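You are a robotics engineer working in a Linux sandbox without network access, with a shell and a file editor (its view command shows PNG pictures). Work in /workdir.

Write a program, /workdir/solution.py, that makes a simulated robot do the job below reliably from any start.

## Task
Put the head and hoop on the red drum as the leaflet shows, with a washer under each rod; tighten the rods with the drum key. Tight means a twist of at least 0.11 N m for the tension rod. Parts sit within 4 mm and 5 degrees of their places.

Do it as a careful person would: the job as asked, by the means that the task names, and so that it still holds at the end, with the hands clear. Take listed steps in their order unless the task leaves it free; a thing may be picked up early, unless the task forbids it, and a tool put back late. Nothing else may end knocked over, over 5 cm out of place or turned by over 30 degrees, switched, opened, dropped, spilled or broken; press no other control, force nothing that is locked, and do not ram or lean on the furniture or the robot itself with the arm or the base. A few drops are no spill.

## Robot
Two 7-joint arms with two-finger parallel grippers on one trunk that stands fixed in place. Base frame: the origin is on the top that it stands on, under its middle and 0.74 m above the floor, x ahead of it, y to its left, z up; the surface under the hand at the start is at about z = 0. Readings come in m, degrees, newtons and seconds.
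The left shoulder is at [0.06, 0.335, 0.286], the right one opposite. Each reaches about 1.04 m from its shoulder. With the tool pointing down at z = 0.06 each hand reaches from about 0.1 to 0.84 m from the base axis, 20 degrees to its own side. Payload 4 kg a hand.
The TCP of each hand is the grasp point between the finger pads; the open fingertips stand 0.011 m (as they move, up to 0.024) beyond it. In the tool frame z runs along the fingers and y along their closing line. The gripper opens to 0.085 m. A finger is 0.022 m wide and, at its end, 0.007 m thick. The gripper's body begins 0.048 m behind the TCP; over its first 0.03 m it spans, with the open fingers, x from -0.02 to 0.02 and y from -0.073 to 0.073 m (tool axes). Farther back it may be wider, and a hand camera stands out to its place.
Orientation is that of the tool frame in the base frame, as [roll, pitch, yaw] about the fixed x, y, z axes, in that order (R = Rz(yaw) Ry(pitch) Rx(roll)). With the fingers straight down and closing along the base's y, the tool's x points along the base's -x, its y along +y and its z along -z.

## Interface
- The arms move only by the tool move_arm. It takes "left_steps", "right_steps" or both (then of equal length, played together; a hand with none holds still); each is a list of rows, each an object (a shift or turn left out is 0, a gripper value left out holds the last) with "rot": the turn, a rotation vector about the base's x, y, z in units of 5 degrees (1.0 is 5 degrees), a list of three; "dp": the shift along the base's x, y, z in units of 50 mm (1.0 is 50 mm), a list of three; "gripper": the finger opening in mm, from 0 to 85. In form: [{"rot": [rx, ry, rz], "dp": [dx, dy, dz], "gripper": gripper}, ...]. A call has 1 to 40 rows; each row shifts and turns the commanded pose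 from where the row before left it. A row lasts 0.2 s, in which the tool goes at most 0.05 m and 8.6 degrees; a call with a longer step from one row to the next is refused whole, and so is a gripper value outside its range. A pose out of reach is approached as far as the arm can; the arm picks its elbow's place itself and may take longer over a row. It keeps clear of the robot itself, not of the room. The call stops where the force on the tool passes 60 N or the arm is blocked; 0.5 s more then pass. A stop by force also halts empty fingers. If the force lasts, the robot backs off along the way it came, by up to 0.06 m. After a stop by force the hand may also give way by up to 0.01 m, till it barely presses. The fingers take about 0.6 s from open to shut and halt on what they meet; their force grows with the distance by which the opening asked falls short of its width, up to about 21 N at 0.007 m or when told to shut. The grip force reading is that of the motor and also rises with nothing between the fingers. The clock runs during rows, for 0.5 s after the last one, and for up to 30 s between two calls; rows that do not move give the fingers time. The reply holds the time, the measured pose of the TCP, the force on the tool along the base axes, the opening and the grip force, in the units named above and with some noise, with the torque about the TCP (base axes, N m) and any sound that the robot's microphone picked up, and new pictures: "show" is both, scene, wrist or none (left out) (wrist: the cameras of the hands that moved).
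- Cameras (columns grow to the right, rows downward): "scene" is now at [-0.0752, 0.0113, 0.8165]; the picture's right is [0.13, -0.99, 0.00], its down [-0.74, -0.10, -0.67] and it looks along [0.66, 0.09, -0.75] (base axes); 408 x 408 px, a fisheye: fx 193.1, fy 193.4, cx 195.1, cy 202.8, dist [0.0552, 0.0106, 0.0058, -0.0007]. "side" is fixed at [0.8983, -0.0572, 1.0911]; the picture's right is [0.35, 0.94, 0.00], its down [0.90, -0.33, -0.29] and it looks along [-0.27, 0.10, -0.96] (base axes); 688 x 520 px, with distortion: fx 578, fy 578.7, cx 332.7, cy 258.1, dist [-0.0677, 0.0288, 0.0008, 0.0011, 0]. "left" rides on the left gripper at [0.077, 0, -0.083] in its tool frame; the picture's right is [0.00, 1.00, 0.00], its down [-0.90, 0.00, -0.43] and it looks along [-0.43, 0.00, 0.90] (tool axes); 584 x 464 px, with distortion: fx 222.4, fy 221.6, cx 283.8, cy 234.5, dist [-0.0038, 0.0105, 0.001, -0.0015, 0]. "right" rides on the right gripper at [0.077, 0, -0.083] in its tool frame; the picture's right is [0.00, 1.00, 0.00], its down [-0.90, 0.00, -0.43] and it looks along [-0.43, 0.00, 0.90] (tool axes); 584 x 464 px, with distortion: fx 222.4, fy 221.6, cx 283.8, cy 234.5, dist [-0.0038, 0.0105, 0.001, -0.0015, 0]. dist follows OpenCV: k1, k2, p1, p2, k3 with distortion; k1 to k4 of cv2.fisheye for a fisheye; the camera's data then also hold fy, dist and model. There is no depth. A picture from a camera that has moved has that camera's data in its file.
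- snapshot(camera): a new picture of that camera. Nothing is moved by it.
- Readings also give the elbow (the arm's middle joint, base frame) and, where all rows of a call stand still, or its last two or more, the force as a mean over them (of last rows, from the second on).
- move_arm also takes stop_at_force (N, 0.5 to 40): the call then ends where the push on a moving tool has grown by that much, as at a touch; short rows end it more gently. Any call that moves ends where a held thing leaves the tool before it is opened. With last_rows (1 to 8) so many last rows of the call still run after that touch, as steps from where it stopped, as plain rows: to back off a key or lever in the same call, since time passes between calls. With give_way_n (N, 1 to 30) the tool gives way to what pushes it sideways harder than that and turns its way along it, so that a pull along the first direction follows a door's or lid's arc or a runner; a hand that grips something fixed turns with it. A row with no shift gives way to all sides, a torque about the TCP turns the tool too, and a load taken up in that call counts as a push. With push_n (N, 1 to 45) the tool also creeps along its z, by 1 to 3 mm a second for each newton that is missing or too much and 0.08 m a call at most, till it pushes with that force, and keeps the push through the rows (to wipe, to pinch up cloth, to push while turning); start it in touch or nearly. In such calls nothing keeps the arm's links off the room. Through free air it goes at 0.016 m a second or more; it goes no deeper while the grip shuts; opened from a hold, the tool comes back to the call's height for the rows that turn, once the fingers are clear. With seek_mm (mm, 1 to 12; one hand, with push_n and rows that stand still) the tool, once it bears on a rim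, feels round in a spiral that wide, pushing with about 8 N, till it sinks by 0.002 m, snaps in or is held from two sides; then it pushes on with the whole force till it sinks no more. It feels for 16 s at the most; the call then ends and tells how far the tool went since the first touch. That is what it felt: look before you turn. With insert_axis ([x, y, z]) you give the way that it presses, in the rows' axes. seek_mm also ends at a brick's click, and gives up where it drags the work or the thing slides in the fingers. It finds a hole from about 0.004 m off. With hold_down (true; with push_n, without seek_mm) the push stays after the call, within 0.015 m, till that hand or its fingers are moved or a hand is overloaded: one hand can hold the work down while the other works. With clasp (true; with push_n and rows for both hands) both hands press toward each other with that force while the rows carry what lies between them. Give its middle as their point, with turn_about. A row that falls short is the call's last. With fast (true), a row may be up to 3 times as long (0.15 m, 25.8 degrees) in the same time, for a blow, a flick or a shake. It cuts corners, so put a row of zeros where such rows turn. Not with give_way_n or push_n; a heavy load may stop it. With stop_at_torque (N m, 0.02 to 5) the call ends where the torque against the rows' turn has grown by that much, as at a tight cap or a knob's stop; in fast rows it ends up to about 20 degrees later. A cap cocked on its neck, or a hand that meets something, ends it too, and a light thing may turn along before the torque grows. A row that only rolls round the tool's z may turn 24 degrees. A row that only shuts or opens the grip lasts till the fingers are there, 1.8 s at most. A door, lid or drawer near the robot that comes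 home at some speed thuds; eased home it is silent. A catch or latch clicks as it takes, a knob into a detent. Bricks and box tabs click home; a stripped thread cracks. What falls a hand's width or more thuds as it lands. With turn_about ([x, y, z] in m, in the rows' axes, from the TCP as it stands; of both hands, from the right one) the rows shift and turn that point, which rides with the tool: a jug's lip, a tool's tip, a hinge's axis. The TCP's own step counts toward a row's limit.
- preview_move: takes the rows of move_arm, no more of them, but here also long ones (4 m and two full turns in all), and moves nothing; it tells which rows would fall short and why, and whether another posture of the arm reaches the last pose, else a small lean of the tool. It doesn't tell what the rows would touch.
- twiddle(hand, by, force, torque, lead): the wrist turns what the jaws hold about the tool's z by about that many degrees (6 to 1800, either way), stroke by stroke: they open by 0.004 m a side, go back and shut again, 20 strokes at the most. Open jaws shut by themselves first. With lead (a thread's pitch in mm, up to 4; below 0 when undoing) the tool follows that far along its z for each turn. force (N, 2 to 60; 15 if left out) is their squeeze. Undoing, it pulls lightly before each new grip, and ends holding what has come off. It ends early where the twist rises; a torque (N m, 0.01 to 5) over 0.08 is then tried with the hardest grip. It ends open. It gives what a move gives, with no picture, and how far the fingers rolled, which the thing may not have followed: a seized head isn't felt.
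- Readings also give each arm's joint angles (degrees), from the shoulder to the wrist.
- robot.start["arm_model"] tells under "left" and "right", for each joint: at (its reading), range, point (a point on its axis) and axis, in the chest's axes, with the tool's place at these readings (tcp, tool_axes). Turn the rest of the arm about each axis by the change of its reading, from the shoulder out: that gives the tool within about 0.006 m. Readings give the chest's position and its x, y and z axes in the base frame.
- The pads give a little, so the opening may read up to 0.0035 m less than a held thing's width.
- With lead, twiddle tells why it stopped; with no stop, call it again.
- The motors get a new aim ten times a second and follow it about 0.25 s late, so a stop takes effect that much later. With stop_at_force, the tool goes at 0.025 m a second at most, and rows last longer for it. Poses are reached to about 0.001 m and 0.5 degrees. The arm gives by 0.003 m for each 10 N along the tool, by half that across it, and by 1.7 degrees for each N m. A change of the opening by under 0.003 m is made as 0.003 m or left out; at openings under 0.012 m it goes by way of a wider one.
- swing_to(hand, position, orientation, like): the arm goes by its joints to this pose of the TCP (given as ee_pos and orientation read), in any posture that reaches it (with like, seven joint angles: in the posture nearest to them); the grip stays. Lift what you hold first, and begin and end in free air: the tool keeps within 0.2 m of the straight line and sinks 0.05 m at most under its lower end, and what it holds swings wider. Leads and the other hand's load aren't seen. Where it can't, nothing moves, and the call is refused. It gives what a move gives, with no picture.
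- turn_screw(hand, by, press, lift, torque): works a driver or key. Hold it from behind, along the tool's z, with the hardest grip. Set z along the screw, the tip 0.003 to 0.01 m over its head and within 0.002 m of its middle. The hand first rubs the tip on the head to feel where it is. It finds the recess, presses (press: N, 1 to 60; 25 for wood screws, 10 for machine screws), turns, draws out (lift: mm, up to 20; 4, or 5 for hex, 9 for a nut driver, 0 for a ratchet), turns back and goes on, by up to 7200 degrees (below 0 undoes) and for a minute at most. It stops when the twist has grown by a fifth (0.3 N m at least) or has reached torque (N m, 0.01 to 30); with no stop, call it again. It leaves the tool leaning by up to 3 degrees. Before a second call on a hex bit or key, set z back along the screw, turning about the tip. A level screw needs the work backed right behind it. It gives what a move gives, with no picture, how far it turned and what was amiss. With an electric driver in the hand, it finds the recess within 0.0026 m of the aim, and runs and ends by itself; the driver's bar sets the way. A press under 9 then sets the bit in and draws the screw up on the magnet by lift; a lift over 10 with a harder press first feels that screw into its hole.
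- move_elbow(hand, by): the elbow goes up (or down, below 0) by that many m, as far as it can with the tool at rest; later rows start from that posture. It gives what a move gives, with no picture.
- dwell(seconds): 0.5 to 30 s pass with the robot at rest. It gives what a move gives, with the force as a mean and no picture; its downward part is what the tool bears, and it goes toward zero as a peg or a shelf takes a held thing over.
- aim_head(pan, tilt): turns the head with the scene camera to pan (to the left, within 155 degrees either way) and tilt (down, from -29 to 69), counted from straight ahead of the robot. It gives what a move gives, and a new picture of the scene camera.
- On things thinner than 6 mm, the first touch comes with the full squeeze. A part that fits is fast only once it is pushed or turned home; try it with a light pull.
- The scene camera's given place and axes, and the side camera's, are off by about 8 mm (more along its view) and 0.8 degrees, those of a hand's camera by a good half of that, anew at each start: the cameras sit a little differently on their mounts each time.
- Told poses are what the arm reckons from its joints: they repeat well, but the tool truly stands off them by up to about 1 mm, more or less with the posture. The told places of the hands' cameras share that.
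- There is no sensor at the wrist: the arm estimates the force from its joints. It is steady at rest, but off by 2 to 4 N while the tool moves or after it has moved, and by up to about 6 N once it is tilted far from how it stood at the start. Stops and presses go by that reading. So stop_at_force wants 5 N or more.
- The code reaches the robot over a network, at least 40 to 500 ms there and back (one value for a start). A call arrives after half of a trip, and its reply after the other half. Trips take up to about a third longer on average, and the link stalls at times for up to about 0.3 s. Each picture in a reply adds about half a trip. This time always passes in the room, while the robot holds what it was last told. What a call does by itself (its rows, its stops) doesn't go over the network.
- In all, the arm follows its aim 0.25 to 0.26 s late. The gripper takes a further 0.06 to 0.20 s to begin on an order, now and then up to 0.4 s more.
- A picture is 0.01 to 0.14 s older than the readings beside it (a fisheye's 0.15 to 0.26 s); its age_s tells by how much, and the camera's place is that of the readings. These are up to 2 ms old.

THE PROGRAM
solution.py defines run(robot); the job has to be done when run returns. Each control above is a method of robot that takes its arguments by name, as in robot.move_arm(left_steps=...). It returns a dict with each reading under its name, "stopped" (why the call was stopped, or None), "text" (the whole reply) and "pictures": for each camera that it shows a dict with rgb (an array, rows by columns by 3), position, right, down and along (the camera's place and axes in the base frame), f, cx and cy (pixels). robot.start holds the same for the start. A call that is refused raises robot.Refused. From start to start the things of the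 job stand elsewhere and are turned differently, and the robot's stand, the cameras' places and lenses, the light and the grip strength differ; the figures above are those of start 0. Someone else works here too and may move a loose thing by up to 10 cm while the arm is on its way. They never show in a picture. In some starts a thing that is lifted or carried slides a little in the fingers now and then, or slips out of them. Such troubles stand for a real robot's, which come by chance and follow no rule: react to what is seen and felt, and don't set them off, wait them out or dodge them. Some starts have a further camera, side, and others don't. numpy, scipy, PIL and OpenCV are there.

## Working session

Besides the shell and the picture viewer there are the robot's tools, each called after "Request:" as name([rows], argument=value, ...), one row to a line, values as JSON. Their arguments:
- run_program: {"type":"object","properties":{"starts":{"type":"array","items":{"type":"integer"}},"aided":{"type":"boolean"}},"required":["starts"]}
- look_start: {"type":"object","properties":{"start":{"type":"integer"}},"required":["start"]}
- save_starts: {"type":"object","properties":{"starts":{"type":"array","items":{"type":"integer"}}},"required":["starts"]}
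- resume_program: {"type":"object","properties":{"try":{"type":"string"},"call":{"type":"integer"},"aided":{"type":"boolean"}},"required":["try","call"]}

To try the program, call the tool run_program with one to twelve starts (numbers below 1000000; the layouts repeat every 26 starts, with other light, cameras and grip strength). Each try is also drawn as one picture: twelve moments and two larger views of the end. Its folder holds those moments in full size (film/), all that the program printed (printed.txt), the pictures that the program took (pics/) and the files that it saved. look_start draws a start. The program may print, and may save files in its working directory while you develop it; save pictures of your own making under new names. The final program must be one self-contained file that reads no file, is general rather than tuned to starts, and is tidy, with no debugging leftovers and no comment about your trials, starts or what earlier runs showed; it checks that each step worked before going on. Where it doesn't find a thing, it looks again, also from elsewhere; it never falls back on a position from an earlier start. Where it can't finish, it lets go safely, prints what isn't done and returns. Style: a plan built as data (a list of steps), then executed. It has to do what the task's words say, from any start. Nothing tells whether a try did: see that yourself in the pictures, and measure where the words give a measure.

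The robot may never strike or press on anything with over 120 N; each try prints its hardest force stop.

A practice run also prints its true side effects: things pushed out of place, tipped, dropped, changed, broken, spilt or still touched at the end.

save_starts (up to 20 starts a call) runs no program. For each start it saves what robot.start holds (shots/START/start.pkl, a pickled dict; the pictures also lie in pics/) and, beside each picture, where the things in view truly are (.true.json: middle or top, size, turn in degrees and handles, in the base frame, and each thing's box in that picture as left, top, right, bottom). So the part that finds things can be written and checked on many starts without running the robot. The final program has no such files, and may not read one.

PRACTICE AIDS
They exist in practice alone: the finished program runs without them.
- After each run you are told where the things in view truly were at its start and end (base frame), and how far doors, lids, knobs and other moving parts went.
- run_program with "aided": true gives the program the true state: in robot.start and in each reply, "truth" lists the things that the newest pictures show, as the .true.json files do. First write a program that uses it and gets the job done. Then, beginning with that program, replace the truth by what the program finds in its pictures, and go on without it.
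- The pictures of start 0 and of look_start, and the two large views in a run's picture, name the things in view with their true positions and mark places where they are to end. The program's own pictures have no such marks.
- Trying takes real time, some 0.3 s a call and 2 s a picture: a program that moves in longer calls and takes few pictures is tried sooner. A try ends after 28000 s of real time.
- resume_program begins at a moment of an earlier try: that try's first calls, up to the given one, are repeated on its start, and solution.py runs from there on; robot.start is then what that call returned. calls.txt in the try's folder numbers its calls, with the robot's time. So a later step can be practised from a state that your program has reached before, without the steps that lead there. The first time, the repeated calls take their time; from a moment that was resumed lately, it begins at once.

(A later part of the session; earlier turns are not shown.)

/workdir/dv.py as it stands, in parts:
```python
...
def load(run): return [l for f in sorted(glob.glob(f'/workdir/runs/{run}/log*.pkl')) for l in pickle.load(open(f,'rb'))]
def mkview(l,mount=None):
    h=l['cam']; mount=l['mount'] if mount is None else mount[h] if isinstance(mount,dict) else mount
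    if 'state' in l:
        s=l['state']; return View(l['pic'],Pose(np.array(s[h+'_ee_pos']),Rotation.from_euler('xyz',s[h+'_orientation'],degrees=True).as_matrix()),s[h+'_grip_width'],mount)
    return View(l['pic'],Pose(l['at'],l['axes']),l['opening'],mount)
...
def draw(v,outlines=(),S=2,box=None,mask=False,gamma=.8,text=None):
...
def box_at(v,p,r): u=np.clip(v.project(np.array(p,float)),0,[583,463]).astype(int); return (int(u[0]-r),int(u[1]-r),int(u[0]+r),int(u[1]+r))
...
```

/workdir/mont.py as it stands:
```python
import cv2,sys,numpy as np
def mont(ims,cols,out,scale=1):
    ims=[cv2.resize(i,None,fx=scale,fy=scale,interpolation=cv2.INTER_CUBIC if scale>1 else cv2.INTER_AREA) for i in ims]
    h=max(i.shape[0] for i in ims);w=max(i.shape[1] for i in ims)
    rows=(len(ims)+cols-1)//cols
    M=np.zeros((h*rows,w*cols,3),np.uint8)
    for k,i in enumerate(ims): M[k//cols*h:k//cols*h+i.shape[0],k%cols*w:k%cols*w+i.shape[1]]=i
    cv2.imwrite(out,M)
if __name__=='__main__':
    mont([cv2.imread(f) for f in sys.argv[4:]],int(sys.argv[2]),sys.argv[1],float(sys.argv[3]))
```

Request:
run_program(starts=[0,1,2,3,4,5,6,7,22,23,24,25], aided=true)

```text
start 0: the program ran to its end; ended at 370 s after 215 calls; force stops 0; side effects: none; picture: runs/042_start0/film.png
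truly, at the start (base frame, m): drum shell middle [0.511, -0.05, 0.05], turned 80.0 degrees; drum head middle [0.56, -0.295, 0.069], turned 90.0 degrees; drum hoop middle [0.556, 0.313, 0.015], turned -84.0 degrees; sleeved washer middle [0.694, -0.17, 0.033], turned 90.0 degrees; sleeved washer middle [0.694, -0.132, 0.033], turned 90.0 degrees; sleeved washer middle [0.694, -0.094, 0.033], turned 90.0 degrees; sleeved washer middle [0.694, -0.056, 0.033], turned 90.0 degrees; tension rod middle [0.694, -0.018, 0.03], turned 90.0 degrees; tension rod middle [0.694, 0.02, 0.03], turned 90.0 degrees; tension rod middle [0.694, 0.058, 0.03], turned 90.0 degrees; tension rod middle [0.694, 0.096, 0.03], turned 90.0 degrees; leaflet middle [0.224, 0.027, 0.133], turned 100.0 degrees; drum key middle [0.694, 0.145, 0.05], turned -180.0 degrees
truly, at the end (base frame, m): drum shell middle [0.511, -0.05, 0.05], turned 80.0 degrees; drum head middle [0.51, -0.05, 0.093], turned 75.0 degrees; drum hoop middle [0.51, -0.051, 0.098], turned -100.0 degrees; sleeved washer middle [0.694, -0.17, 0.033], turned 90.0 degrees; sleeved washer middle [0.694, -0.132, 0.033], turned 90.0 degrees; sleeved washer middle [0.694, -0.094, 0.033], turned 90.0 degrees; sleeved washer middle [0.694, -0.056, 0.033], turned 90.0 degrees; tension rod middle [0.531, -0.084, 0.106], turned 44.0 degrees; tension rod middle [0.629, 0.07, 0.004], turned 24.0 degrees; tension rod middle [0.644, -0.019, 0.004], turned 178.0 degrees; tension rod middle [0.594, 0.129, 0.004], turned 112.0 degrees; drum key middle [0.41, -0.119, 0.114], turned 180.0 degrees; microphone barrel middle [0.34, -0.63, 0.052], turned -90.0 degrees; leaflet middle [0.224, 0.027, 0.133], turned 100.0 degrees; microphone body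 middle [0.37, -0.73, 0.024], turned -90.0 degrees

start 1: the program ran to its end; ended at 394 s after 229 calls; force stops 0; side effects: none; picture: runs/042_start1/film.png
truly, at the start (base frame, m): drum shell middle [0.506, 0.005, 0.05], turned 104.0 degrees; drum head middle [0.56, -0.295, 0.069], turned 90.0 degrees; drum hoop middle [0.568, 0.319, 0.015], turned 94.0 degrees; sleeved washer middle [0.694, -0.17, 0.033], turned 90.0 degrees; sleeved washer middle [0.694, -0.132, 0.033], turned 90.0 degrees; sleeved washer middle [0.694, -0.094, 0.033], turned 90.0 degrees; sleeved washer middle [0.694, -0.056, 0.033], turned 90.0 degrees; tension rod middle [0.694, -0.018, 0.03], turned 90.0 degrees; tension rod middle [0.694, 0.02, 0.03], turned 90.0 degrees; tension rod middle [0.694, 0.058, 0.03], turned 90.0 degrees; tension rod middle [0.694, 0.096, 0.03], turned 90.0 degrees; leaflet middle [0.209, 0.021, 0.133], turned 84.0 degrees; drum key middle [0.694, 0.145, 0.05], turned -180.0 degrees
truly, at the end (base frame, m): drum shell middle [0.506, 0.005, 0.05], turned 104.0 degrees; drum head middle [0.505, 0.005, 0.093], turned 90.0 degrees; drum hoop middle [0.505, 0.004, 0.098], turned 104.0 degrees; sleeved washer middle [0.694, -0.17, 0.033], turned 90.0 degrees; sleeved washer middle [0.694, -0.132, 0.033], turned 90.0 degrees; sleeved washer middle [0.694, -0.094, 0.033], turned 90.0 degrees; sleeved washer middle [0.694, -0.056, 0.033], turned 90.0 degrees; tension rod middle [0.561, 0.222, 0.004], turned 75.0 degrees; tension rod middle [0.631, 0.009, 0.007], turned 48.0 degrees; tension rod middle [0.644, -0.009, 0.004], turned 4.0 degrees; tension rod middle [0.607, -0.012, 0.004], turned -14.0 degrees; microphone barrel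 middle [0.34, -0.63, 0.052], turned -90.0 degrees; yellow patch lead middle [0.415, 0.532, 0.004]; leaflet middle [0.209, 0.021, 0.133], turned 84.0 degrees; yellow patch plug middle [0.276, 0.508, 0.008], turned -90.0 degrees; microphone body middle [0.37, -0.73, 0.024], turned -90.0 degrees

start 2: the program ran to its end; ended at 401 s after 198 calls; force stops 0; side effects: none; picture: runs/042_start2/film.png
truly, at the start (base frame, m): drum shell middle [0.515, -0.062, 0.05], turned -4.0 degrees; drum head middle [0.56, -0.295, 0.069], turned 90.0 degrees; drum hoop middle [0.538, 0.319, 0.015], turned 178.0 degrees; sleeved washer middle [0.694, -0.17, 0.033], turned 90.0 degrees; sleeved washer middle [0.694, -0.132, 0.033], turned 90.0 degrees; sleeved washer middle [0.694, -0.094, 0.033], turned 90.0 degrees; sleeved washer middle [0.694, -0.056, 0.033], turned 90.0 degrees; tension rod middle [0.694, -0.018, 0.03], turned 90.0 degrees; tension rod middle [0.694, 0.02, 0.03], turned 90.0 degrees; tension rod middle [0.694, 0.058, 0.03], turned 90.0 degrees; tension rod middle [0.694, 0.096, 0.03], turned 90.0 degrees; leaflet middle [0.277, 0.101, 0.133], turned 88.0 degrees; drum key middle [0.694, 0.145, 0.05], turned -180.0 degrees
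truly, at the end (base frame, m): drum shell middle [0.515, -0.062, 0.05], turned -4.0 degrees; drum head middle [0.515, -0.062, 0.093], turned 74.0 degrees; drum hoop middle [0.515, -0.063, 0.098], turned 176.0 degrees; sleeved washer middle [0.694, -0.17, 0.033], turned 90.0 degrees; sleeved washer middle [0.694, -0.132, 0.033], turned 90.0 degrees; sleeved washer middle [0.694, -0.094, 0.033], turned 90.0 degrees; sleeved washer middle [0.694, -0.056, 0.033], turned 90.0 degrees; tension rod middle [0.517, -0.111, 0.132], turned 91.0 degrees; tension rod middle [0.694, 0.02, 0.03], turned 75.0 degrees; tension rod middle [0.694, 0.058, 0.03], turned 91.0 degrees; tension rod middle [0.732, 0.064, 0.018], turned 148.0 degrees; drum key middle [0.606, 0.019, 0.114], turned 180.0 degrees; microphone barrel middle [0.34, -0.63, 0.052], turned -90.0 degrees; microphone body middle [0.37, -0.73, 0.024], turned -90.0 degrees; leaflet middle [0.277, 0.101, 0.133], turned 88.0 degrees

start 3: the program ran to its end; ended at 372 s after 207 calls; force stops 0; side effects: none; picture: runs/042_start3/film.png
truly, at the start (base frame, m): drum shell middle [0.504, -0.006, 0.05], turned -119.0 degrees; drum head middle [0.56, -0.295, 0.069], turned 90.0 degrees; drum hoop middle [0.506, 0.3, 0.015], turned 21.0 degrees; sleeved washer middle [0.694, -0.17, 0.033], turned 90.0 degrees; sleeved washer middle [0.694, -0.132, 0.033], turned 90.0 degrees; sleeved washer middle [0.694, -0.094, 0.033], turned 90.0 degrees; sleeved washer middle [0.694, -0.056, 0.033], turned 90.0 degrees; tension rod middle [0.694, -0.018, 0.03], turned 90.0 degrees; tension rod middle [0.694, 0.02, 0.03], turned 90.0 degrees; tension rod middle [0.694, 0.058, 0.03], turned 90.0 degrees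; tension rod middle [0.694, 0.096, 0.03], turned 90.0 degrees; leaflet middle [0.199, -0.042, 0.133], turned 97.0 degrees; drum key middle [0.694, 0.145, 0.05], turned -180.0 degrees; yellow patch lead middle [0.415, 0.532, 0.004]; yellow patch plug middle [0.276, 0.508, 0.008], turned -90.0 degrees; yellow patch plug middle [0.276, 0.556, 0.008], turned -90.0 degrees
truly, at the end (base frame, m): drum shell middle [0.504, -0.006, 0.05], turned -119.0 degrees; drum head middle [0.503, -0.005, 0.093], turned 90.0 degrees; drum hoop middle [0.503, -0.006, 0.098], turned 61.0 degrees; sleeved washer middle [0.694, -0.17, 0.033], turned 90.0 degrees; sleeved washer middle [0.694, -0.132, 0.033], turned 90.0 degrees; sleeved washer middle [0.694, -0.094, 0.033], turned 90.0 degrees; sleeved washer middle [0.694, -0.056, 0.033], turned 90.0 degrees; tension rod middle [0.626, 0.061, 0.004], turned 147.0 degrees; tension rod middle [0.617, 0.076, 0.004], turned -25.0 degrees; tension rod middle [0.651, 0.008, 0.004], turned -5.0 degrees; tension rod middle [0.695, 0.097, 0.03], turned 90.0 degrees; drum key middle [0.459, -0.03, 0.122], turned 180.0 degrees; microphone barrel middle [0.34, -0.63, 0.052], turned -90.0 degrees; microphone body middle [0.37, -0.73, 0.024], turned -90.0 degrees; leaflet middle [0.199, -0.042, 0.133], turned 97.0 degrees

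start 4: the program ran to its end; ended at 369 s after 206 calls; force stops 0; side effects: none; picture: runs/042_start4/film.png
truly, at the start (base frame, m): drum shell middle [0.458, -0.027, 0.05], turned -130.0 degrees; drum head middle [0.51, -0.295, 0.069], turned 90.0 degrees; drum hoop middle [0.539, 0.334, 0.015], turned -98.0 degrees; sleeved washer middle [0.644, -0.17, 0.033], turned 90.0 degrees; sleeved washer middle [0.644, -0.132, 0.033], turned 90.0 degrees; sleeved washer middle [0.644, -0.094, 0.033], turned 90.0 degrees; sleeved washer middle [0.644, -0.056, 0.033], turned 90.0 degrees; tension rod middle [0.644, -0.018, 0.03], turned 90.0 degrees; tension rod middle [0.644, 0.02, 0.03], turned 90.0 degrees; tension rod middle [0.644, 0.058, 0.03], turned 90.0 degrees; tension rod middle [0.644, 0.096, 0.03], turned 90.0 degrees; drum key middle [0.644, 0.145, 0.05], turned -180.0 degrees; leaflet middle [0.188, 0.048, 0.133], turned 85.0 degrees
truly, at the end (base frame, m): drum shell middle [0.458, -0.027, 0.05], turned -130.0 degrees; drum head middle [0.458, -0.027, 0.093], turned 90.0 degrees; drum hoop middle [0.458, -0.027, 0.098], turned -129.0 degrees; sleeved washer middle [0.644, -0.17, 0.033], turned 90.0 degrees; sleeved washer middle [0.644, -0.132, 0.033], turned 90.0 degrees; sleeved washer middle [0.644, -0.094, 0.033], turned 90.0 degrees; sleeved washer middle [0.644, -0.056, 0.033], turned 90.0 degrees; tension rod middle [0.572, 0.018, 0.004], turned -104.0 degrees; tension rod middle [0.597, 0.068, 0.004], turned 46.0 degrees; tension rod middle [0.643, 0.058, 0.03], turned 86.0 degrees; tension rod middle [0.643, 0.095, 0.03], turned 89.0 degrees; drum key middle [0.494, -0.021, 0.122], turned -172.0 degrees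; microphone barrel middle [0.29, -0.63, 0.052], turned -90.0 degrees; leaflet middle [0.188, 0.048, 0.133], turned 85.0 degrees; microphone body middle [0.32, -0.73, 0.024], turned -90.0 degrees

start 5: the program ran to its end; ended at 400 s after 210 calls; force stops 0; side effects: none; picture: runs/042_start5/film.png
truly, at the start (base frame, m): drum shell middle [0.534, -0.065, 0.05], turned -87.0 degrees; drum head middle [0.56, -0.295, 0.069], turned 90.0 degrees; drum hoop middle [0.487, 0.29, 0.015], turned 176.0 degrees; sleeved washer middle [0.694, -0.17, 0.033], turned 90.0 degrees; sleeved washer middle [0.694, -0.132, 0.033], turned 90.0 degrees; sleeved washer middle [0.694, -0.094, 0.033], turned 90.0 degrees; sleeved washer middle [0.694, -0.056, 0.033], turned 90.0 degrees; tension rod middle [0.694, -0.018, 0.03], turned 90.0 degrees; tension rod middle [0.694, 0.02, 0.03], turned 90.0 degrees; tension rod middle [0.694, 0.058, 0.03], turned 90.0 degrees; tension rod middle [0.694, 0.096, 0.03], turned 90.0 degrees; leaflet middle [0.26, -0.121, 0.133], turned 99.0 degrees; drum key middle [0.694, 0.145, 0.05], turned -180.0 degrees
truly, at the end (base frame, m): drum shell middle [0.534, -0.065, 0.05], turned -87.0 degrees; drum head middle [0.533, -0.064, 0.093], turned 75.0 degrees; drum hoop middle [0.534, -0.065, 0.098], turned -177.0 degrees; sleeved washer middle [0.694, -0.17, 0.033], turned 90.0 degrees; sleeved washer middle [0.694, -0.132, 0.033], turned 90.0 degrees; sleeved washer middle [0.694, -0.094, 0.033], turned 90.0 degrees; sleeved washer middle [0.694, -0.056, 0.033], turned 90.0 degrees; tension rod middle [0.5, -0.11, 0.106], turned -92.0 degrees; tension rod middle [0.631, 0.017, 0.004], turned 156.0 degrees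; tension rod middle [0.648, 0.015, 0.004], turned -42.0 degrees; tension rod middle [0.694, 0.096, 0.03], turned 79.0 degrees; drum key middle [0.476, -0.045, 0.109], turned -102.0 degrees; microphone barrel middle [0.34, -0.63, 0.052], turned -90.0 degrees; leaflet middle [0.26, -0.121, 0.133], turned 99.0 degrees; microphone body middle [0.37, -0.73, 0.024], turned -90.0 degrees

start 6: the program ran to its end; ended at 482 s after 212 calls; force stops 0; side effects: none; picture: runs/042_start6/film.png
truly, at the start (base frame, m): drum shell middle [0.485, 0.038, 0.05], turned -109.0 degrees; drum head middle [0.56, -0.295, 0.069], turned 90.0 degrees; drum hoop middle [0.547, 0.34, 0.015], turned -26.0 degrees; sleeved washer middle [0.694, -0.17, 0.033], turned 90.0 degrees; sleeved washer middle [0.694, -0.132, 0.033], turned 90.0 degrees; sleeved washer middle [0.694, -0.094, 0.033], turned 90.0 degrees; sleeved washer middle [0.694, -0.056, 0.033], turned 90.0 degrees; tension rod middle [0.694, -0.018, 0.03], turned 90.0 degrees; tension rod middle [0.694, 0.02, 0.03], turned 90.0 degrees; tension rod middle [0.694, 0.058, 0.03], turned 90.0 degrees; tension rod middle [0.694, 0.096, 0.03], turned 90.0 degrees; leaflet middle [0.241, -0.033, 0.133], turned 88.0 degrees; drum key middle [0.694, 0.145, 0.05], turned -180.0 degrees; yellow patch plug middle [0.276, 0.508, 0.008], turned -90.0 degrees; yellow patch lead middle [0.415, 0.532, 0.004]
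truly, at the end (base frame, m): drum shell middle [0.485, 0.038, 0.05], turned -109.0 degrees; drum head middle [0.484, 0.039, 0.093], turned 91.0 degrees; drum hoop middle [0.484, 0.039, 0.098], turned 72.0 degrees; sleeved washer middle [0.694, -0.17, 0.033], turned 90.0 degrees; sleeved washer middle [0.694, -0.132, 0.033], turned 90.0 degrees; sleeved washer middle [0.694, -0.094, 0.033], turned 90.0 degrees; sleeved washer middle [0.694, -0.056, 0.033], turned 90.0 degrees; tension rod middle [0.632, 0.065, 0.004], turned 177.0 degrees; tension rod middle [0.608, 0.04, 0.004], turned 39.0 degrees; tension rod middle [0.701, 0.069, 0.034], turned 111.0 degrees; tension rod middle [0.607, -0.006, 0.004], turned 159.0 degrees; drum key middle [0.525, -0.012, 0.122], turned -179.0 degrees; microphone barrel middle [0.34, -0.63, 0.052], turned -90.0 degrees; microphone body middle [0.37, -0.73, 0.024], turned -90.0 degrees; leaflet middle [0.241, -0.033, 0.133], turned 88.0 degrees

start 7: the program ran to its end; ended at 412 s after 217 calls; force stops 0; side effects: none; picture: runs/042_start7/film.png
truly, at the start (base frame, m): drum shell middle [0.504, -0.034, 0.05], turned -89.0 degrees; drum head middle [0.56, -0.295, 0.069], turned 90.0 degrees; drum hoop middle [0.508, 0.228, 0.015], turned -2.0 degrees; sleeved washer middle [0.694, -0.17, 0.033], turned 90.0 degrees; sleeved washer middle [0.694, -0.132, 0.033], turned 90.0 degrees; sleeved washer middle [0.694, -0.094, 0.033], turned 90.0 degrees; sleeved washer middle [0.694, -0.056, 0.033], turned 90.0 degrees; tension rod middle [0.694, -0.018, 0.03], turned 90.0 degrees; tension rod middle [0.694, 0.02, 0.03], turned 90.0 degrees; tension rod middle [0.694, 0.058, 0.03], turned 90.0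 degrees; tension rod middle [0.694, 0.096, 0.03], turned 90.0 degrees; leaflet middle [0.241, -0.052, 0.133], turned 96.0 degrees; drum key middle [0.694, 0.145, 0.05], turned -180.0 degrees
truly, at the end (base frame, m): drum shell middle [0.504, -0.034, 0.05], turned -89.0 degrees; drum head middle [0.504, -0.034, 0.093], turned 90.0 degrees; drum hoop middle [0.505, -0.035, 0.098], turned 91.0 degrees; sleeved washer middle [0.694, -0.17, 0.033], turned 90.0 degrees; sleeved washer middle [0.694, -0.132, 0.033], turned 90.0 degrees; sleeved washer middle [0.694, -0.094, 0.033], turned 90.0 degrees; sleeved washer middle [0.694, -0.056, 0.033], turned 90.0 degrees; tension rod middle [0.511, 0.008, 0.106], turned 89.0 degrees; tension rod middle [0.693, 0.02, 0.03], turned 94.0 degrees; tension rod middle [0.626, -0.063, 0.004], turned -154.0 degrees; tension rod middle [0.683, 0.01, 0.034], turned 11.0 degrees; drum key middle [0.454, -0.087, 0.109], turned 140.0 degrees; microphone barrel middle [0.34, -0.63, 0.052], turned -90.0 degrees; microphone body middle [0.37, -0.73, 0.024], turned -90.0 degrees; leaflet middle [0.241, -0.052, 0.133], turned 96.0 degrees

start 22: the program ran to its end; ended at 380 s after 199 calls; force stops 0; side effects: tom rod1 on the floor; picture: runs/042_start22/film.png
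truly, at the start (base frame, m): drum shell middle [0.513, 0.019, 0.05], turned -66.0 degrees; drum head middle [0.56, -0.295, 0.069], turned 90.0 degrees; drum hoop middle [0.514, 0.329, 0.015], turned -89.0 degrees; sleeved washer middle [0.694, -0.17, 0.033], turned 90.0 degrees; sleeved washer middle [0.694, -0.132, 0.033], turned 90.0 degrees; sleeved washer middle [0.694, -0.094, 0.033], turned 90.0 degrees; sleeved washer middle [0.694, -0.056, 0.033], turned 90.0 degrees; tension rod middle [0.694, -0.018, 0.03], turned 90.0 degrees; tension rod middle [0.694, 0.02, 0.03], turned 90.0 degrees; tension rod middle [0.694, 0.058, 0.03], turned 90.0 degrees; tension rod middle [0.694, 0.096, 0.03], turned 90.0 degrees; leaflet middle [0.243, -0.026, 0.133], turned 94.0 degrees; drum key middle [0.694, 0.145, 0.05], turned -180.0 degrees
truly, at the end (base frame, m): drum shell middle [0.513, 0.019, 0.05], turned -66.0 degrees; drum head middle [0.512, 0.019, 0.093], turned 90.0 degrees; drum hoop middle [0.512, 0.019, 0.098], turned -66.0 degrees; sleeved washer middle [0.694, -0.17, 0.033], turned 90.0 degrees; sleeved washer middle [0.694, -0.132, 0.033], turned 90.0 degrees; sleeved washer middle [0.694, -0.094, 0.033], turned 90.0 degrees; sleeved washer middle [0.694, -0.056, 0.033], turned 90.0 degrees; tension rod middle [0.521, 0.026, 0.106], turned 126.0 degrees; tension rod middle [0.885, 0.113, -0.736], turned -39.0 degrees; tension rod middle [0.629, 0.054, 0.004], turned 1.0 degrees; tension rod middle [0.605, 0.093, 0.004], turned 10.0 degrees; drum key middle [0.472, -0.093, 0.114], turned -178.0 degrees; microphone barrel middle [0.34, -0.63, 0.052], turned -90.0 degrees; leaflet middle [0.243, -0.026, 0.133], turned 94.0 degrees; microphone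 body middle [0.37, -0.73, 0.024], turned -90.0 degrees

start 23: the program ran to its end; ended at 379 s after 205 calls; force stops 0; side effects: tom rod0 on the floor; tom rod2 on the floor; picture: runs/042_start23/film.png
truly, at the start (base frame, m): drum shell middle [0.504, 0.034, 0.05], turned -155.0 degrees; drum head middle [0.56, -0.295, 0.069], turned 90.0 degrees; drum hoop middle [0.59, 0.356, 0.015], turned 173.0 degrees; sleeved washer middle [0.694, -0.17, 0.033], turned 90.0 degrees; sleeved washer middle [0.694, -0.132, 0.033], turned 90.0 degrees; sleeved washer middle [0.694, -0.094, 0.033], turned 90.0 degrees; sleeved washer middle [0.694, -0.056, 0.033], turned 90.0 degrees; tension rod middle [0.694, -0.018, 0.03], turned 90.0 degrees; tension rod middle [0.694, 0.02, 0.03], turned 90.0 degrees; tension rod middle [0.694, 0.058, 0.03], turned 90.0 degrees; tension rod middle [0.694, 0.096, 0.03], turned 90.0 degrees; leaflet middle [0.203, -0.022, 0.133], turned 85.0 degrees; drum key middle [0.694, 0.145, 0.05], turned -180.0 degrees
truly, at the end (base frame, m): drum shell middle [0.504, 0.034, 0.05], turned -155.0 degrees; drum head middle [0.503, 0.034, 0.093], turned 90.0 degrees; drum hoop middle [0.503, 0.034, 0.098], turned -155.0 degrees; sleeved washer middle [0.694, -0.17, 0.033], turned 90.0 degrees; sleeved washer middle [0.694, -0.132, 0.033], turned 90.0 degrees; sleeved washer middle [0.694, -0.094, 0.033], turned 90.0 degrees; sleeved washer middle [0.694, -0.056, 0.033], turned 90.0 degrees; tension rod middle [0.694, 0.02, 0.03], turned 76.0 degrees; drum key middle [0.478, 0.12, 0.122], turned 174.0 degrees; microphone barrel middle [0.34, -0.63, 0.052], turned -90.0 degrees; leaflet middle [0.203, -0.022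, 0.133], turned 85.0 degrees; microphone body middle [0.37, -0.73, 0.024], turned -90.0 degrees

start 24: the program ran to its end; ended at 403 s after 215 calls; force stops 0; side effects: none; picture: runs/042_start24/film.png
truly, at the start (base frame, m): drum shell middle [0.459, 0.026, 0.05], turned -141.0 degrees; drum head middle [0.51, -0.295, 0.069], turned 90.0 degrees; drum hoop middle [0.512, 0.316, 0.015], turned 12.0 degrees; sleeved washer middle [0.644, -0.17, 0.033], turned 90.0 degrees; sleeved washer middle [0.644, -0.132, 0.033], turned 90.0 degrees; sleeved washer middle [0.644, -0.094, 0.033], turned 90.0 degrees; sleeved washer middle [0.644, -0.056, 0.033], turned 90.0 degrees; tension rod middle [0.644, -0.018, 0.03], turned 90.0 degrees; tension rod middle [0.644, 0.02, 0.03], turned 90.0 degrees; tension rod middle [0.644, 0.058, 0.03], turned 90.0 degrees; tension rod middle [0.644, 0.096, 0.03], turned 90.0 degrees; leaflet middle [0.177, 0.013, 0.133], turned 86.0 degrees; drum key middle [0.644, 0.145, 0.05], turned -180.0 degrees
truly, at the end (base frame, m): drum shell middle [0.459, 0.026, 0.05], turned -141.0 degrees; drum head middle [0.459, 0.025, 0.093], turned 90.0 degrees; drum hoop middle [0.459, 0.025, 0.098], turned 39.0 degrees; sleeved washer middle [0.644, -0.17, 0.033], turned 90.0 degrees; sleeved washer middle [0.644, -0.132, 0.033], turned 90.0 degrees; sleeved washer middle [0.644, -0.094, 0.033], turned 90.0 degrees; sleeved washer middle [0.644, -0.056, 0.033], turned 90.0 degrees; tension rod middle [0.597, 0.065, 0.008], turned 51.0 degrees; tension rod middle [0.543, 0.129, 0.004], turned -149.0 degrees; tension rod middle [0.593, 0.074, 0.004], turned 150.0 degrees; tension rod middle [0.581, 0.142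, 0.004], turned 72.0 degrees; drum key middle [0.451, -0.026, 0.122], turned -180.0 degrees; microphone barrel middle [0.29, -0.63, 0.052], turned -90.0 degrees; leaflet middle [0.177, 0.013, 0.133], turned 86.0 degrees; microphone body middle [0.32, -0.73, 0.024], turned -90.0 degrees

start 25: the program ran to its end; ended at 408 s after 200 calls; force stops 0; side effects: tom rod3 on the floor; picture: runs/042_start25/film.png
truly, at the start (base frame, m): drum shell middle [0.54, -0.041, 0.05], turned -85.0 degrees; drum head middle [0.56, -0.295, 0.069], turned 90.0 degrees; drum hoop middle [0.593, 0.308, 0.015], turned -1.0 degrees; sleeved washer middle [0.694, -0.17, 0.033], turned 90.0 degrees; sleeved washer middle [0.694, -0.132, 0.033], turned 90.0 degrees; sleeved washer middle [0.694, -0.094, 0.033], turned 90.0 degrees; sleeved washer middle [0.694, -0.056, 0.033], turned 90.0 degrees; tension rod middle [0.694, -0.018, 0.03], turned 90.0 degrees; tension rod middle [0.694, 0.02, 0.03], turned 90.0 degrees; tension rod middle [0.694, 0.058, 0.03], turned 90.0 degrees; tension rod middle [0.694, 0.096, 0.03], turned 90.0 degrees; leaflet middle [0.284, 0.096, 0.133], turned 80.0 degrees; drum key middle [0.694, 0.145, 0.05], turned -180.0 degrees
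truly, at the end (base frame, m): drum shell middle [0.54, -0.041, 0.05], turned -85.0 degrees; drum head middle [0.539, -0.04, 0.093], turned 90.0 degrees; drum hoop middle [0.538, -0.04, 0.098], turned 5.0 degrees; sleeved washer middle [0.694, -0.17, 0.033], turned 90.0 degrees; sleeved washer middle [0.694, -0.132, 0.033], turned 90.0 degrees; sleeved washer middle [0.694, -0.094, 0.033], turned 90.0 degrees; sleeved washer middle [0.694, -0.056, 0.033], turned 90.0 degrees; tension rod middle [0.5, 0.0, 0.132], turned 112.0 degrees; tension rod middle [0.665, 0.055, 0.004], turned 167.0 degrees; tension rod middle [0.694, 0.057, 0.03], turned 109.0 degrees; tension rod middle [1.661, 0.174, -0.736], turned 92.0 degrees; drum key middle [0.604, -0.098, 0.122], turned 180.0 degrees; microphone barrel middle [0.34, -0.63, 0.052], turned -90.0 degrees; leaflet middle [0.284, 0.096, 0.133], turned 80.0 degrees; microphone body middle [0.37, -0.73, 0.024], turned -90.0 degrees
```

```bash
cd /workdir; for d in runs/042_start*; do echo "== ${d##*/} $(grep '^STEP 9' $d/out.txt)"; grep -E "^PRINT|^GAVEUP|Error|^FAIL|HANDOVER|  st |  err|A width|  in A|  in B" $d/out.txt | tr '\n' ' ' | cut -c1-520; echo; done
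```

```text
== 042_start0 STEP 9 end real 536
HANDOVER rod A left flip 180 goal [496.2, 21.6, 268.0]   st None   err [-0.8, 0.0, 0.5] [-0.0, -0.3, 0.0]   A width 0.0049   in A [('rod', [0.499, 0.0, 0.268], 100.0, 1)]   in B 0.0051 [498.5, 0.2, 240.8] [('rod', [0.499, 0.0, 0.268], 100.0, 1)] 

== 042_start1 STEP 9 end real 537
HANDOVER rod A left flip 0 goal [496.2, 21.6, 268.0]   st None   err [0.3, 0.2, -0.2] [0.0, 0.0, 0.2]   A width 0.0048   in A [('rod', [0.499, 0.0, 0.27], 100.0, 0)]   in B 0.0051 [499.7, -0.1, 240.9] [('rod', [0.499, 0.0, 0.27], 100.0, 1)] 

== 042_start2 STEP 9 end real 531
HANDOVER rod A left flip 0 goal [496.2, 21.6, 268.0]   st None   err [-0.9, -0.8, 0.7] [0.2, -0.1, 0.1]   A width 0.0047   in A [('rod', [0.497, 0.0, 0.27], 100.0, 0)]   in B 0.0051 [497.1, -0.2, 241.0] [('rod', [0.497, 0.0, 0.27], 100.0, 0)] 

== 042_start22 STEP 9 end real 477
HANDOVER rod A left flip 180 goal [496.2, 21.6, 268.0]   st None   err [0.3, -0.1, 0.2] [0.0, 0.0, 0.2]   A width 0.0048   in A [('rod', [0.5, 0.0, 0.269], 100.0, 1)] PRINT 0 the rod was not found 

== 042_start23 STEP 9 end real 526
HANDOVER rod A left flip 180 goal [496.2, 21.6, 268.0]   st None   err [0.2, 0.1, -0.8] [-0.0, -0.0, -0.1]   A width 0.0048   in A [('rod', [0.5, 0.001, 0.271], 100.0, 0)]   in B 0.0052 [500.9, 0.1, 241.1] [('rod', [0.5, 0.001, 0.271], 100.0, 0)] 

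== 042_start24 STEP 9 end real 518
HANDOVER key A right flip 180 goal [496.6, -19.1, 248.0]   st None   err [0.4, 0.0, 0.2] [0.0, -0.0, 0.2]   A width 0.0115   in A [('key', [0.5, 0.0, 0.255], 170.0, 0)]   in B 0.0067 [503.5, -1.0, 240.9] [('key', [0.5, 0.0, 0.255], 170.0, 0)] 

== 042_start25 STEP 9 end real 528
HANDOVER rod A left flip 0 goal [496.2, 21.6, 268.0]   st None   err [-0.1, 0.3, -0.7] [-0.0, 0.0, -0.0]   A width 0.0048   in A [('rod', [0.5, 0.0, 0.27], 100.0, 1)] PRINT 0 the rod was not found 

== 042_start3 STEP 9 end real 479
HANDOVER key A right flip 180 goal [496.6, -19.1, 248.0]   st None   err [1.4, -0.2, -0.5] [-0.0, 0.0, -0.0]   A width 0.0115   in A [('key', [0.501, -0.001, 0.26], 170.0, 0)]   in B 0.0068 [503.0, -1.0, 240.9] [('key', [0.501, -0.001, 0.26], 170.0, 1)] 

== 042_start4 STEP 9 end real 513
HANDOVER key A right flip 180 goal [496.6, -19.1, 248.0]   st None   err [-0.0, 0.7, 0.3] [0.0, 0.0, 0.2]   A width 0.0116   in A [('key', [0.5, 0.0, 0.26], 170.0, 1)]   in B 0.0068 [499.8, 0.1, 240.9] [('key', [0.5, 0.0, 0.26], 170.0, 1)] PRINT 2 the rod is no longer in the fingers 

== 042_start5 STEP 9 end real 514
HANDOVER rod A left flip 180 goal [496.2, 21.6, 268.0]   st None   err [0.0, -0.8, -0.5] [0.0, 0.0, -0.1]   A width 0.0049   in A [('rod', [0.5, 0.0, 0.27], 100.0, 0)]   in B 0.0053 [500.0, -0.1, 241.0] [('rod', [0.5, 0.0, 0.27], 100.0, 0)] 

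== 042_start6 STEP 9 end real 618
HANDOVER key A right flip 0 goal [496.6, -19.1, 248.0]   st None   err [0.2, -0.1, 0.3] [-0.1, 0.1, 0.0]   A width 0.0115   in A [('key', [0.5, 0.0, 0.26], 170.0, 0)]   in B 0.0067 [501.4, -0.1, 240.9] [('key', [0.5, 0.0, 0.26], 170.0, 1)] 

== 042_start7 STEP 9 end real 538
HANDOVER rod A left flip 180 goal [496.2, 21.6, 268.0]   st None   err [-0.2, -0.2, -0.2] [0.2, 0.1, 0.1]   A width 0.0052   in A [('rod', [0.499, 0.0, 0.271], 100.0, 0)]   in B 0.0052 [498.3, 0.2, 241.0] [('rod', [0.499, 0.0, 0.271], 100.0, 0)] 
```

```bash
cd /workdir && for d in runs/042_start*; do echo "== ${d##*/}"; grep -E "^DROP" $d/out.txt | sed 's/DROP //; s/near//' | tr '\n' ';'; echo; grep -E "^LYING" $d/out.txt | tr -d "'," | cut -c1-400; done
```

```text
== 042_start0
key 1  [409.7, -119.2, 210.0];rod 5  [663.2, 36.8, 210.0];rod 7  [633.4, 22.3, 210.0];rod 8  [613.7, 30.4, 210.0];rod 3  [530.1, -79.7, 214.7];
LYING [(rod [0.531 -0.084 0.106] 44.0 87) (rod [0.629 0.07 0.004] 24.0 87) (rod [0.644 -0.019 0.004] 178.0 87) (rod [0.594 0.129 0.004] 112.0 87) (key [0.41 -0.119 0.114] 180.0 0)]
== 042_start1
key 2  [407.0, 43.6, 210.0];rod 5  [660.0, 35.3, 210.0];rod 6  [646.4, 29.5, 210.0];rod 1  [693.3, 21.6, 180.5];rod 1  [552.2, 91.0, 214.8];
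LYING [(rod [0.561 0.222 0.004] 75.0 87) (rod [0.631 0.009 0.007] 48.0 95) (rod [0.644 -0.009 0.004] 4.0 87) (rod [0.607 -0.012 0.004] -14.0 87) (key [0.32 -0.132 0.007] -91.0 99)]
== 042_start2
key 1  [606.6, 19.1, 210.0];rod 0  [693.2, 98.1, 150.5];rod 1  [693.0, 60.0, 164.9];rod 0  [693.1, 22.0, 150.4];rod 1  [469.4, -127.5, 214.2];
LYING [(rod [0.517 -0.111 0.132] 91.0 0) (rod [0.694 0.02 0.03] 75.0 0) (rod [0.694 0.058 0.03] 91.0 0) (rod [0.732 0.064 0.018] 148.0 122) (key [0.606 0.019 0.114] 180.0 0)]
== 042_start22
key 3  [514.3, -74.3, 210.0];rod 8  [625.8, -24.2, 210.0];rod 4  [677.8, 48.5, 210.0];rod 0  [693.1, 20.1, 142.3];
LYING [(rod [0.521 0.026 0.106] 126.0 87) (rod [0.885 0.113 -0.736] -39.0 87) (rod [0.629 0.054 0.004] 1.0 87) (rod [0.605 0.093 0.004] 10.0 87) (key [0.472 -0.093 0.114] -178.0 0)]
== 042_start23
key 4  [451.1, 104.7, 210.0];rod 5  [655.2, 44.5, 210.0];rod 2  [692.6, 57.6, 210.0];rod 2  [692.6, 20.6, 210.0];rod 2  [617.2, -7.6, 217.7];
LYING [(rod [0.811 0.104 -0.736] 106.0 87) (rod [0.694 0.02 0.03] 76.0 0) (key [0.478 0.12 0.122] 174.0 0) (rod [0.606 0.066 0.004] -2.0 87)]
== 042_start24
key 2  [486.0, -15.1, 210.0];rod 1  [643.4, 96.2, 180.6];rod 7  [582.9, 11.3, 210.0];rod 3  [643.5, 20.4, 210.0];rod 7  [581.3, 40.9, 210.0];
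LYING [(rod [0.597 0.065 0.008] 51.0 80) (rod [0.543 0.129 0.004] -149.0 87) (rod [0.593 0.074 0.004] 150.0 87) (rod [0.581 0.142 0.004] 72.0 87) (key [0.451 -0.026 0.122] -180.0 0)]
== 042_start25
key 1  [599.6, -95.0, 210.0];rod 1  [693.0, 96.4, 180.5];rod 0  [692.8, 58.2, 150.2];rod 6  [651.1, 23.2, 210.0];
LYING [(rod [0.5 0.0 0.132] 112.0 0) (rod [0.665 0.055 0.004] 167.0 87) (rod [0.694 0.057 0.03] 109.0 0) (rod [1.661 0.174 -0.736] 92.0 87) (key [0.604 -0.098 0.122] 180.0 0)]
== 042_start3
key 3  [524.5, -6.0, 210.0];rod 2  [693.1, 97.2, 210.0];rod 6  [648.9, 44.6, 210.0];rod 6  [645.0, 39.6, 210.0];rod 5  [644.3, 12.3, 210.0];
LYING [(rod [0.626 0.061 0.004] 147.0 87) (rod [0.617 0.076 0.004] -25.0 87) (rod [0.651 0.008 0.004] -5.0 87) (rod [0.695 0.097 0.03] 90.0 0) (key [0.459 -0.03 0.122] 180.0 0)]
== 042_start4
key 3  [490.6, -41.1, 210.0];rod 0  [642.7, 95.7, 150.5];rod 6  [597.3, 37.3, 210.0];rod 3  [642.7, -18.1, 206.8];
LYING [(rod [0.572 0.018 0.004] -104.0 87) (rod [0.597 0.068 0.004] 46.0 87) (rod [0.643 0.058 0.03] 86.0 0) (rod [0.643 0.095 0.03] 89.0 1) (key [0.494 -0.021 0.122] -172.0 0)]
== 042_start5
key 3  [446.1, -51.8, 210.0];rod 4  [682.6, 62.9, 210.0];rod 7  [636.4, 9.1, 210.0];rod 5  [665.0, 20.4, 210.0];rod 2  [479.4, -141.8, 215.9];
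LYING [(rod [0.5 -0.11 0.106] -92.0 87) (rod [0.631 0.017 0.004] 156.0 87) (rod [0.648 0.015 0.004] -42.0 87) (rod [0.694 0.096 0.03] 79.0 0) (key [0.476 -0.045 0.109] -102.0 99)]
== 042_start6
key 3  [538.2, -71.9, 210.0];rod 5  [658.1, 59.4, 210.0];rod 0  [692.3, 58.4, 150.3];rod 5  [657.7, 37.1, 210.0];rod 6  [617.8, 63.5, 210.0];
LYING [(rod [0.632 0.065 0.004] 177.0 87) (rod [0.608 0.04 0.004] 39.0 87) (rod [0.701 0.069 0.034] 111.0 85) (rod [0.607 -0.006 0.004] 159.0 87) (key [0.525 -0.012 0.122] -179.0 0)]
== 042_start7
key 3  [462.5, -120.0, 210.0];rod 5  [659.3, 24.6, 210.0];rod 8  [613.1, 5.6, 210.0];rod 0  [692.6, 20.3, 150.7];rod 1  [502.4, 19.4, 213.2];
LYING [(rod [0.511 0.008 0.106] 89.0 86) (rod [0.693 0.02 0.03] 94.0 0) (rod [0.626 -0.063 0.004] -154.0 87) (rod [0.683 0.01 0.034] 11.0 87) (key [0.454 -0.087 0.109] 140.0 99)]
```

```bash
cd /workdir && cat > t31.py <<'EOF'
from dv import *
import sys
ims=[]
for s in (0,1,2,3,4,5,6,7,22,23,24,25):
    L=load(f'042_start{s}')
    S=[l for l in L if l['tag']=='search']
    l=S[-1] if S[-1]['cam']=='left' else [l for l in S if l['cam']=='left'][-1]
    v=mkview(l); ims.append(draw(v,[],1.0,(60,20,540,360),text=s))
mont(ims,4,'v/a.png')
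EOF
python3 t31.py
```

```text
(no output)
```

View /workdir/v/a.png

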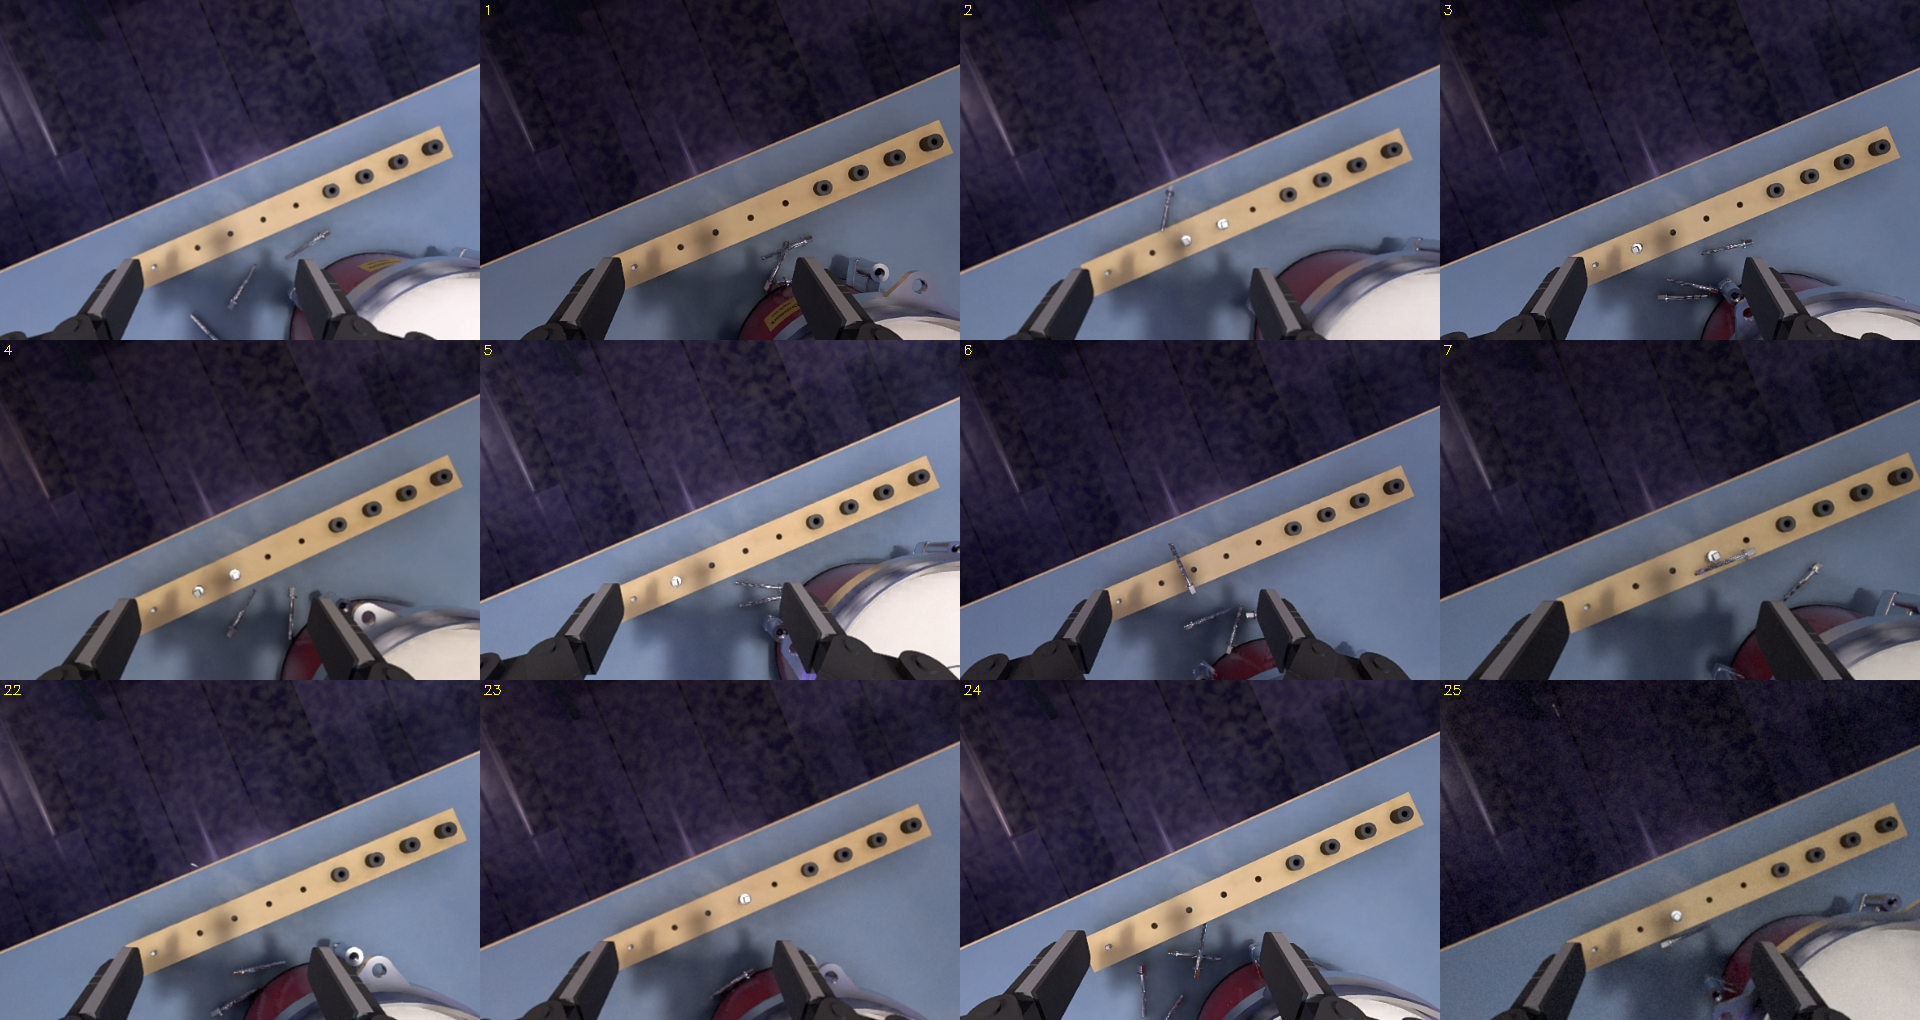

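```bash
cd /workdir && cat > t32.py <<'EOF'
from dv import *
import sys
ims=[]
for s in (0,1,2,3,4,5,6,7,22,23,24,25):
    L=load(f'042_start{s}')
    for l in [l for l in L if l['tag']=='close'][::2]:
        t=l['target']; v=mkview(l); ims.append(draw(v,[],2.4,box_at(v,t['centre'],45),text=f"{s} {t['tilt']} {t['yaw']}"))
mont(ims,8,'v/a.png')
EOF
python3 t32.py
```

```text
(no output)
```

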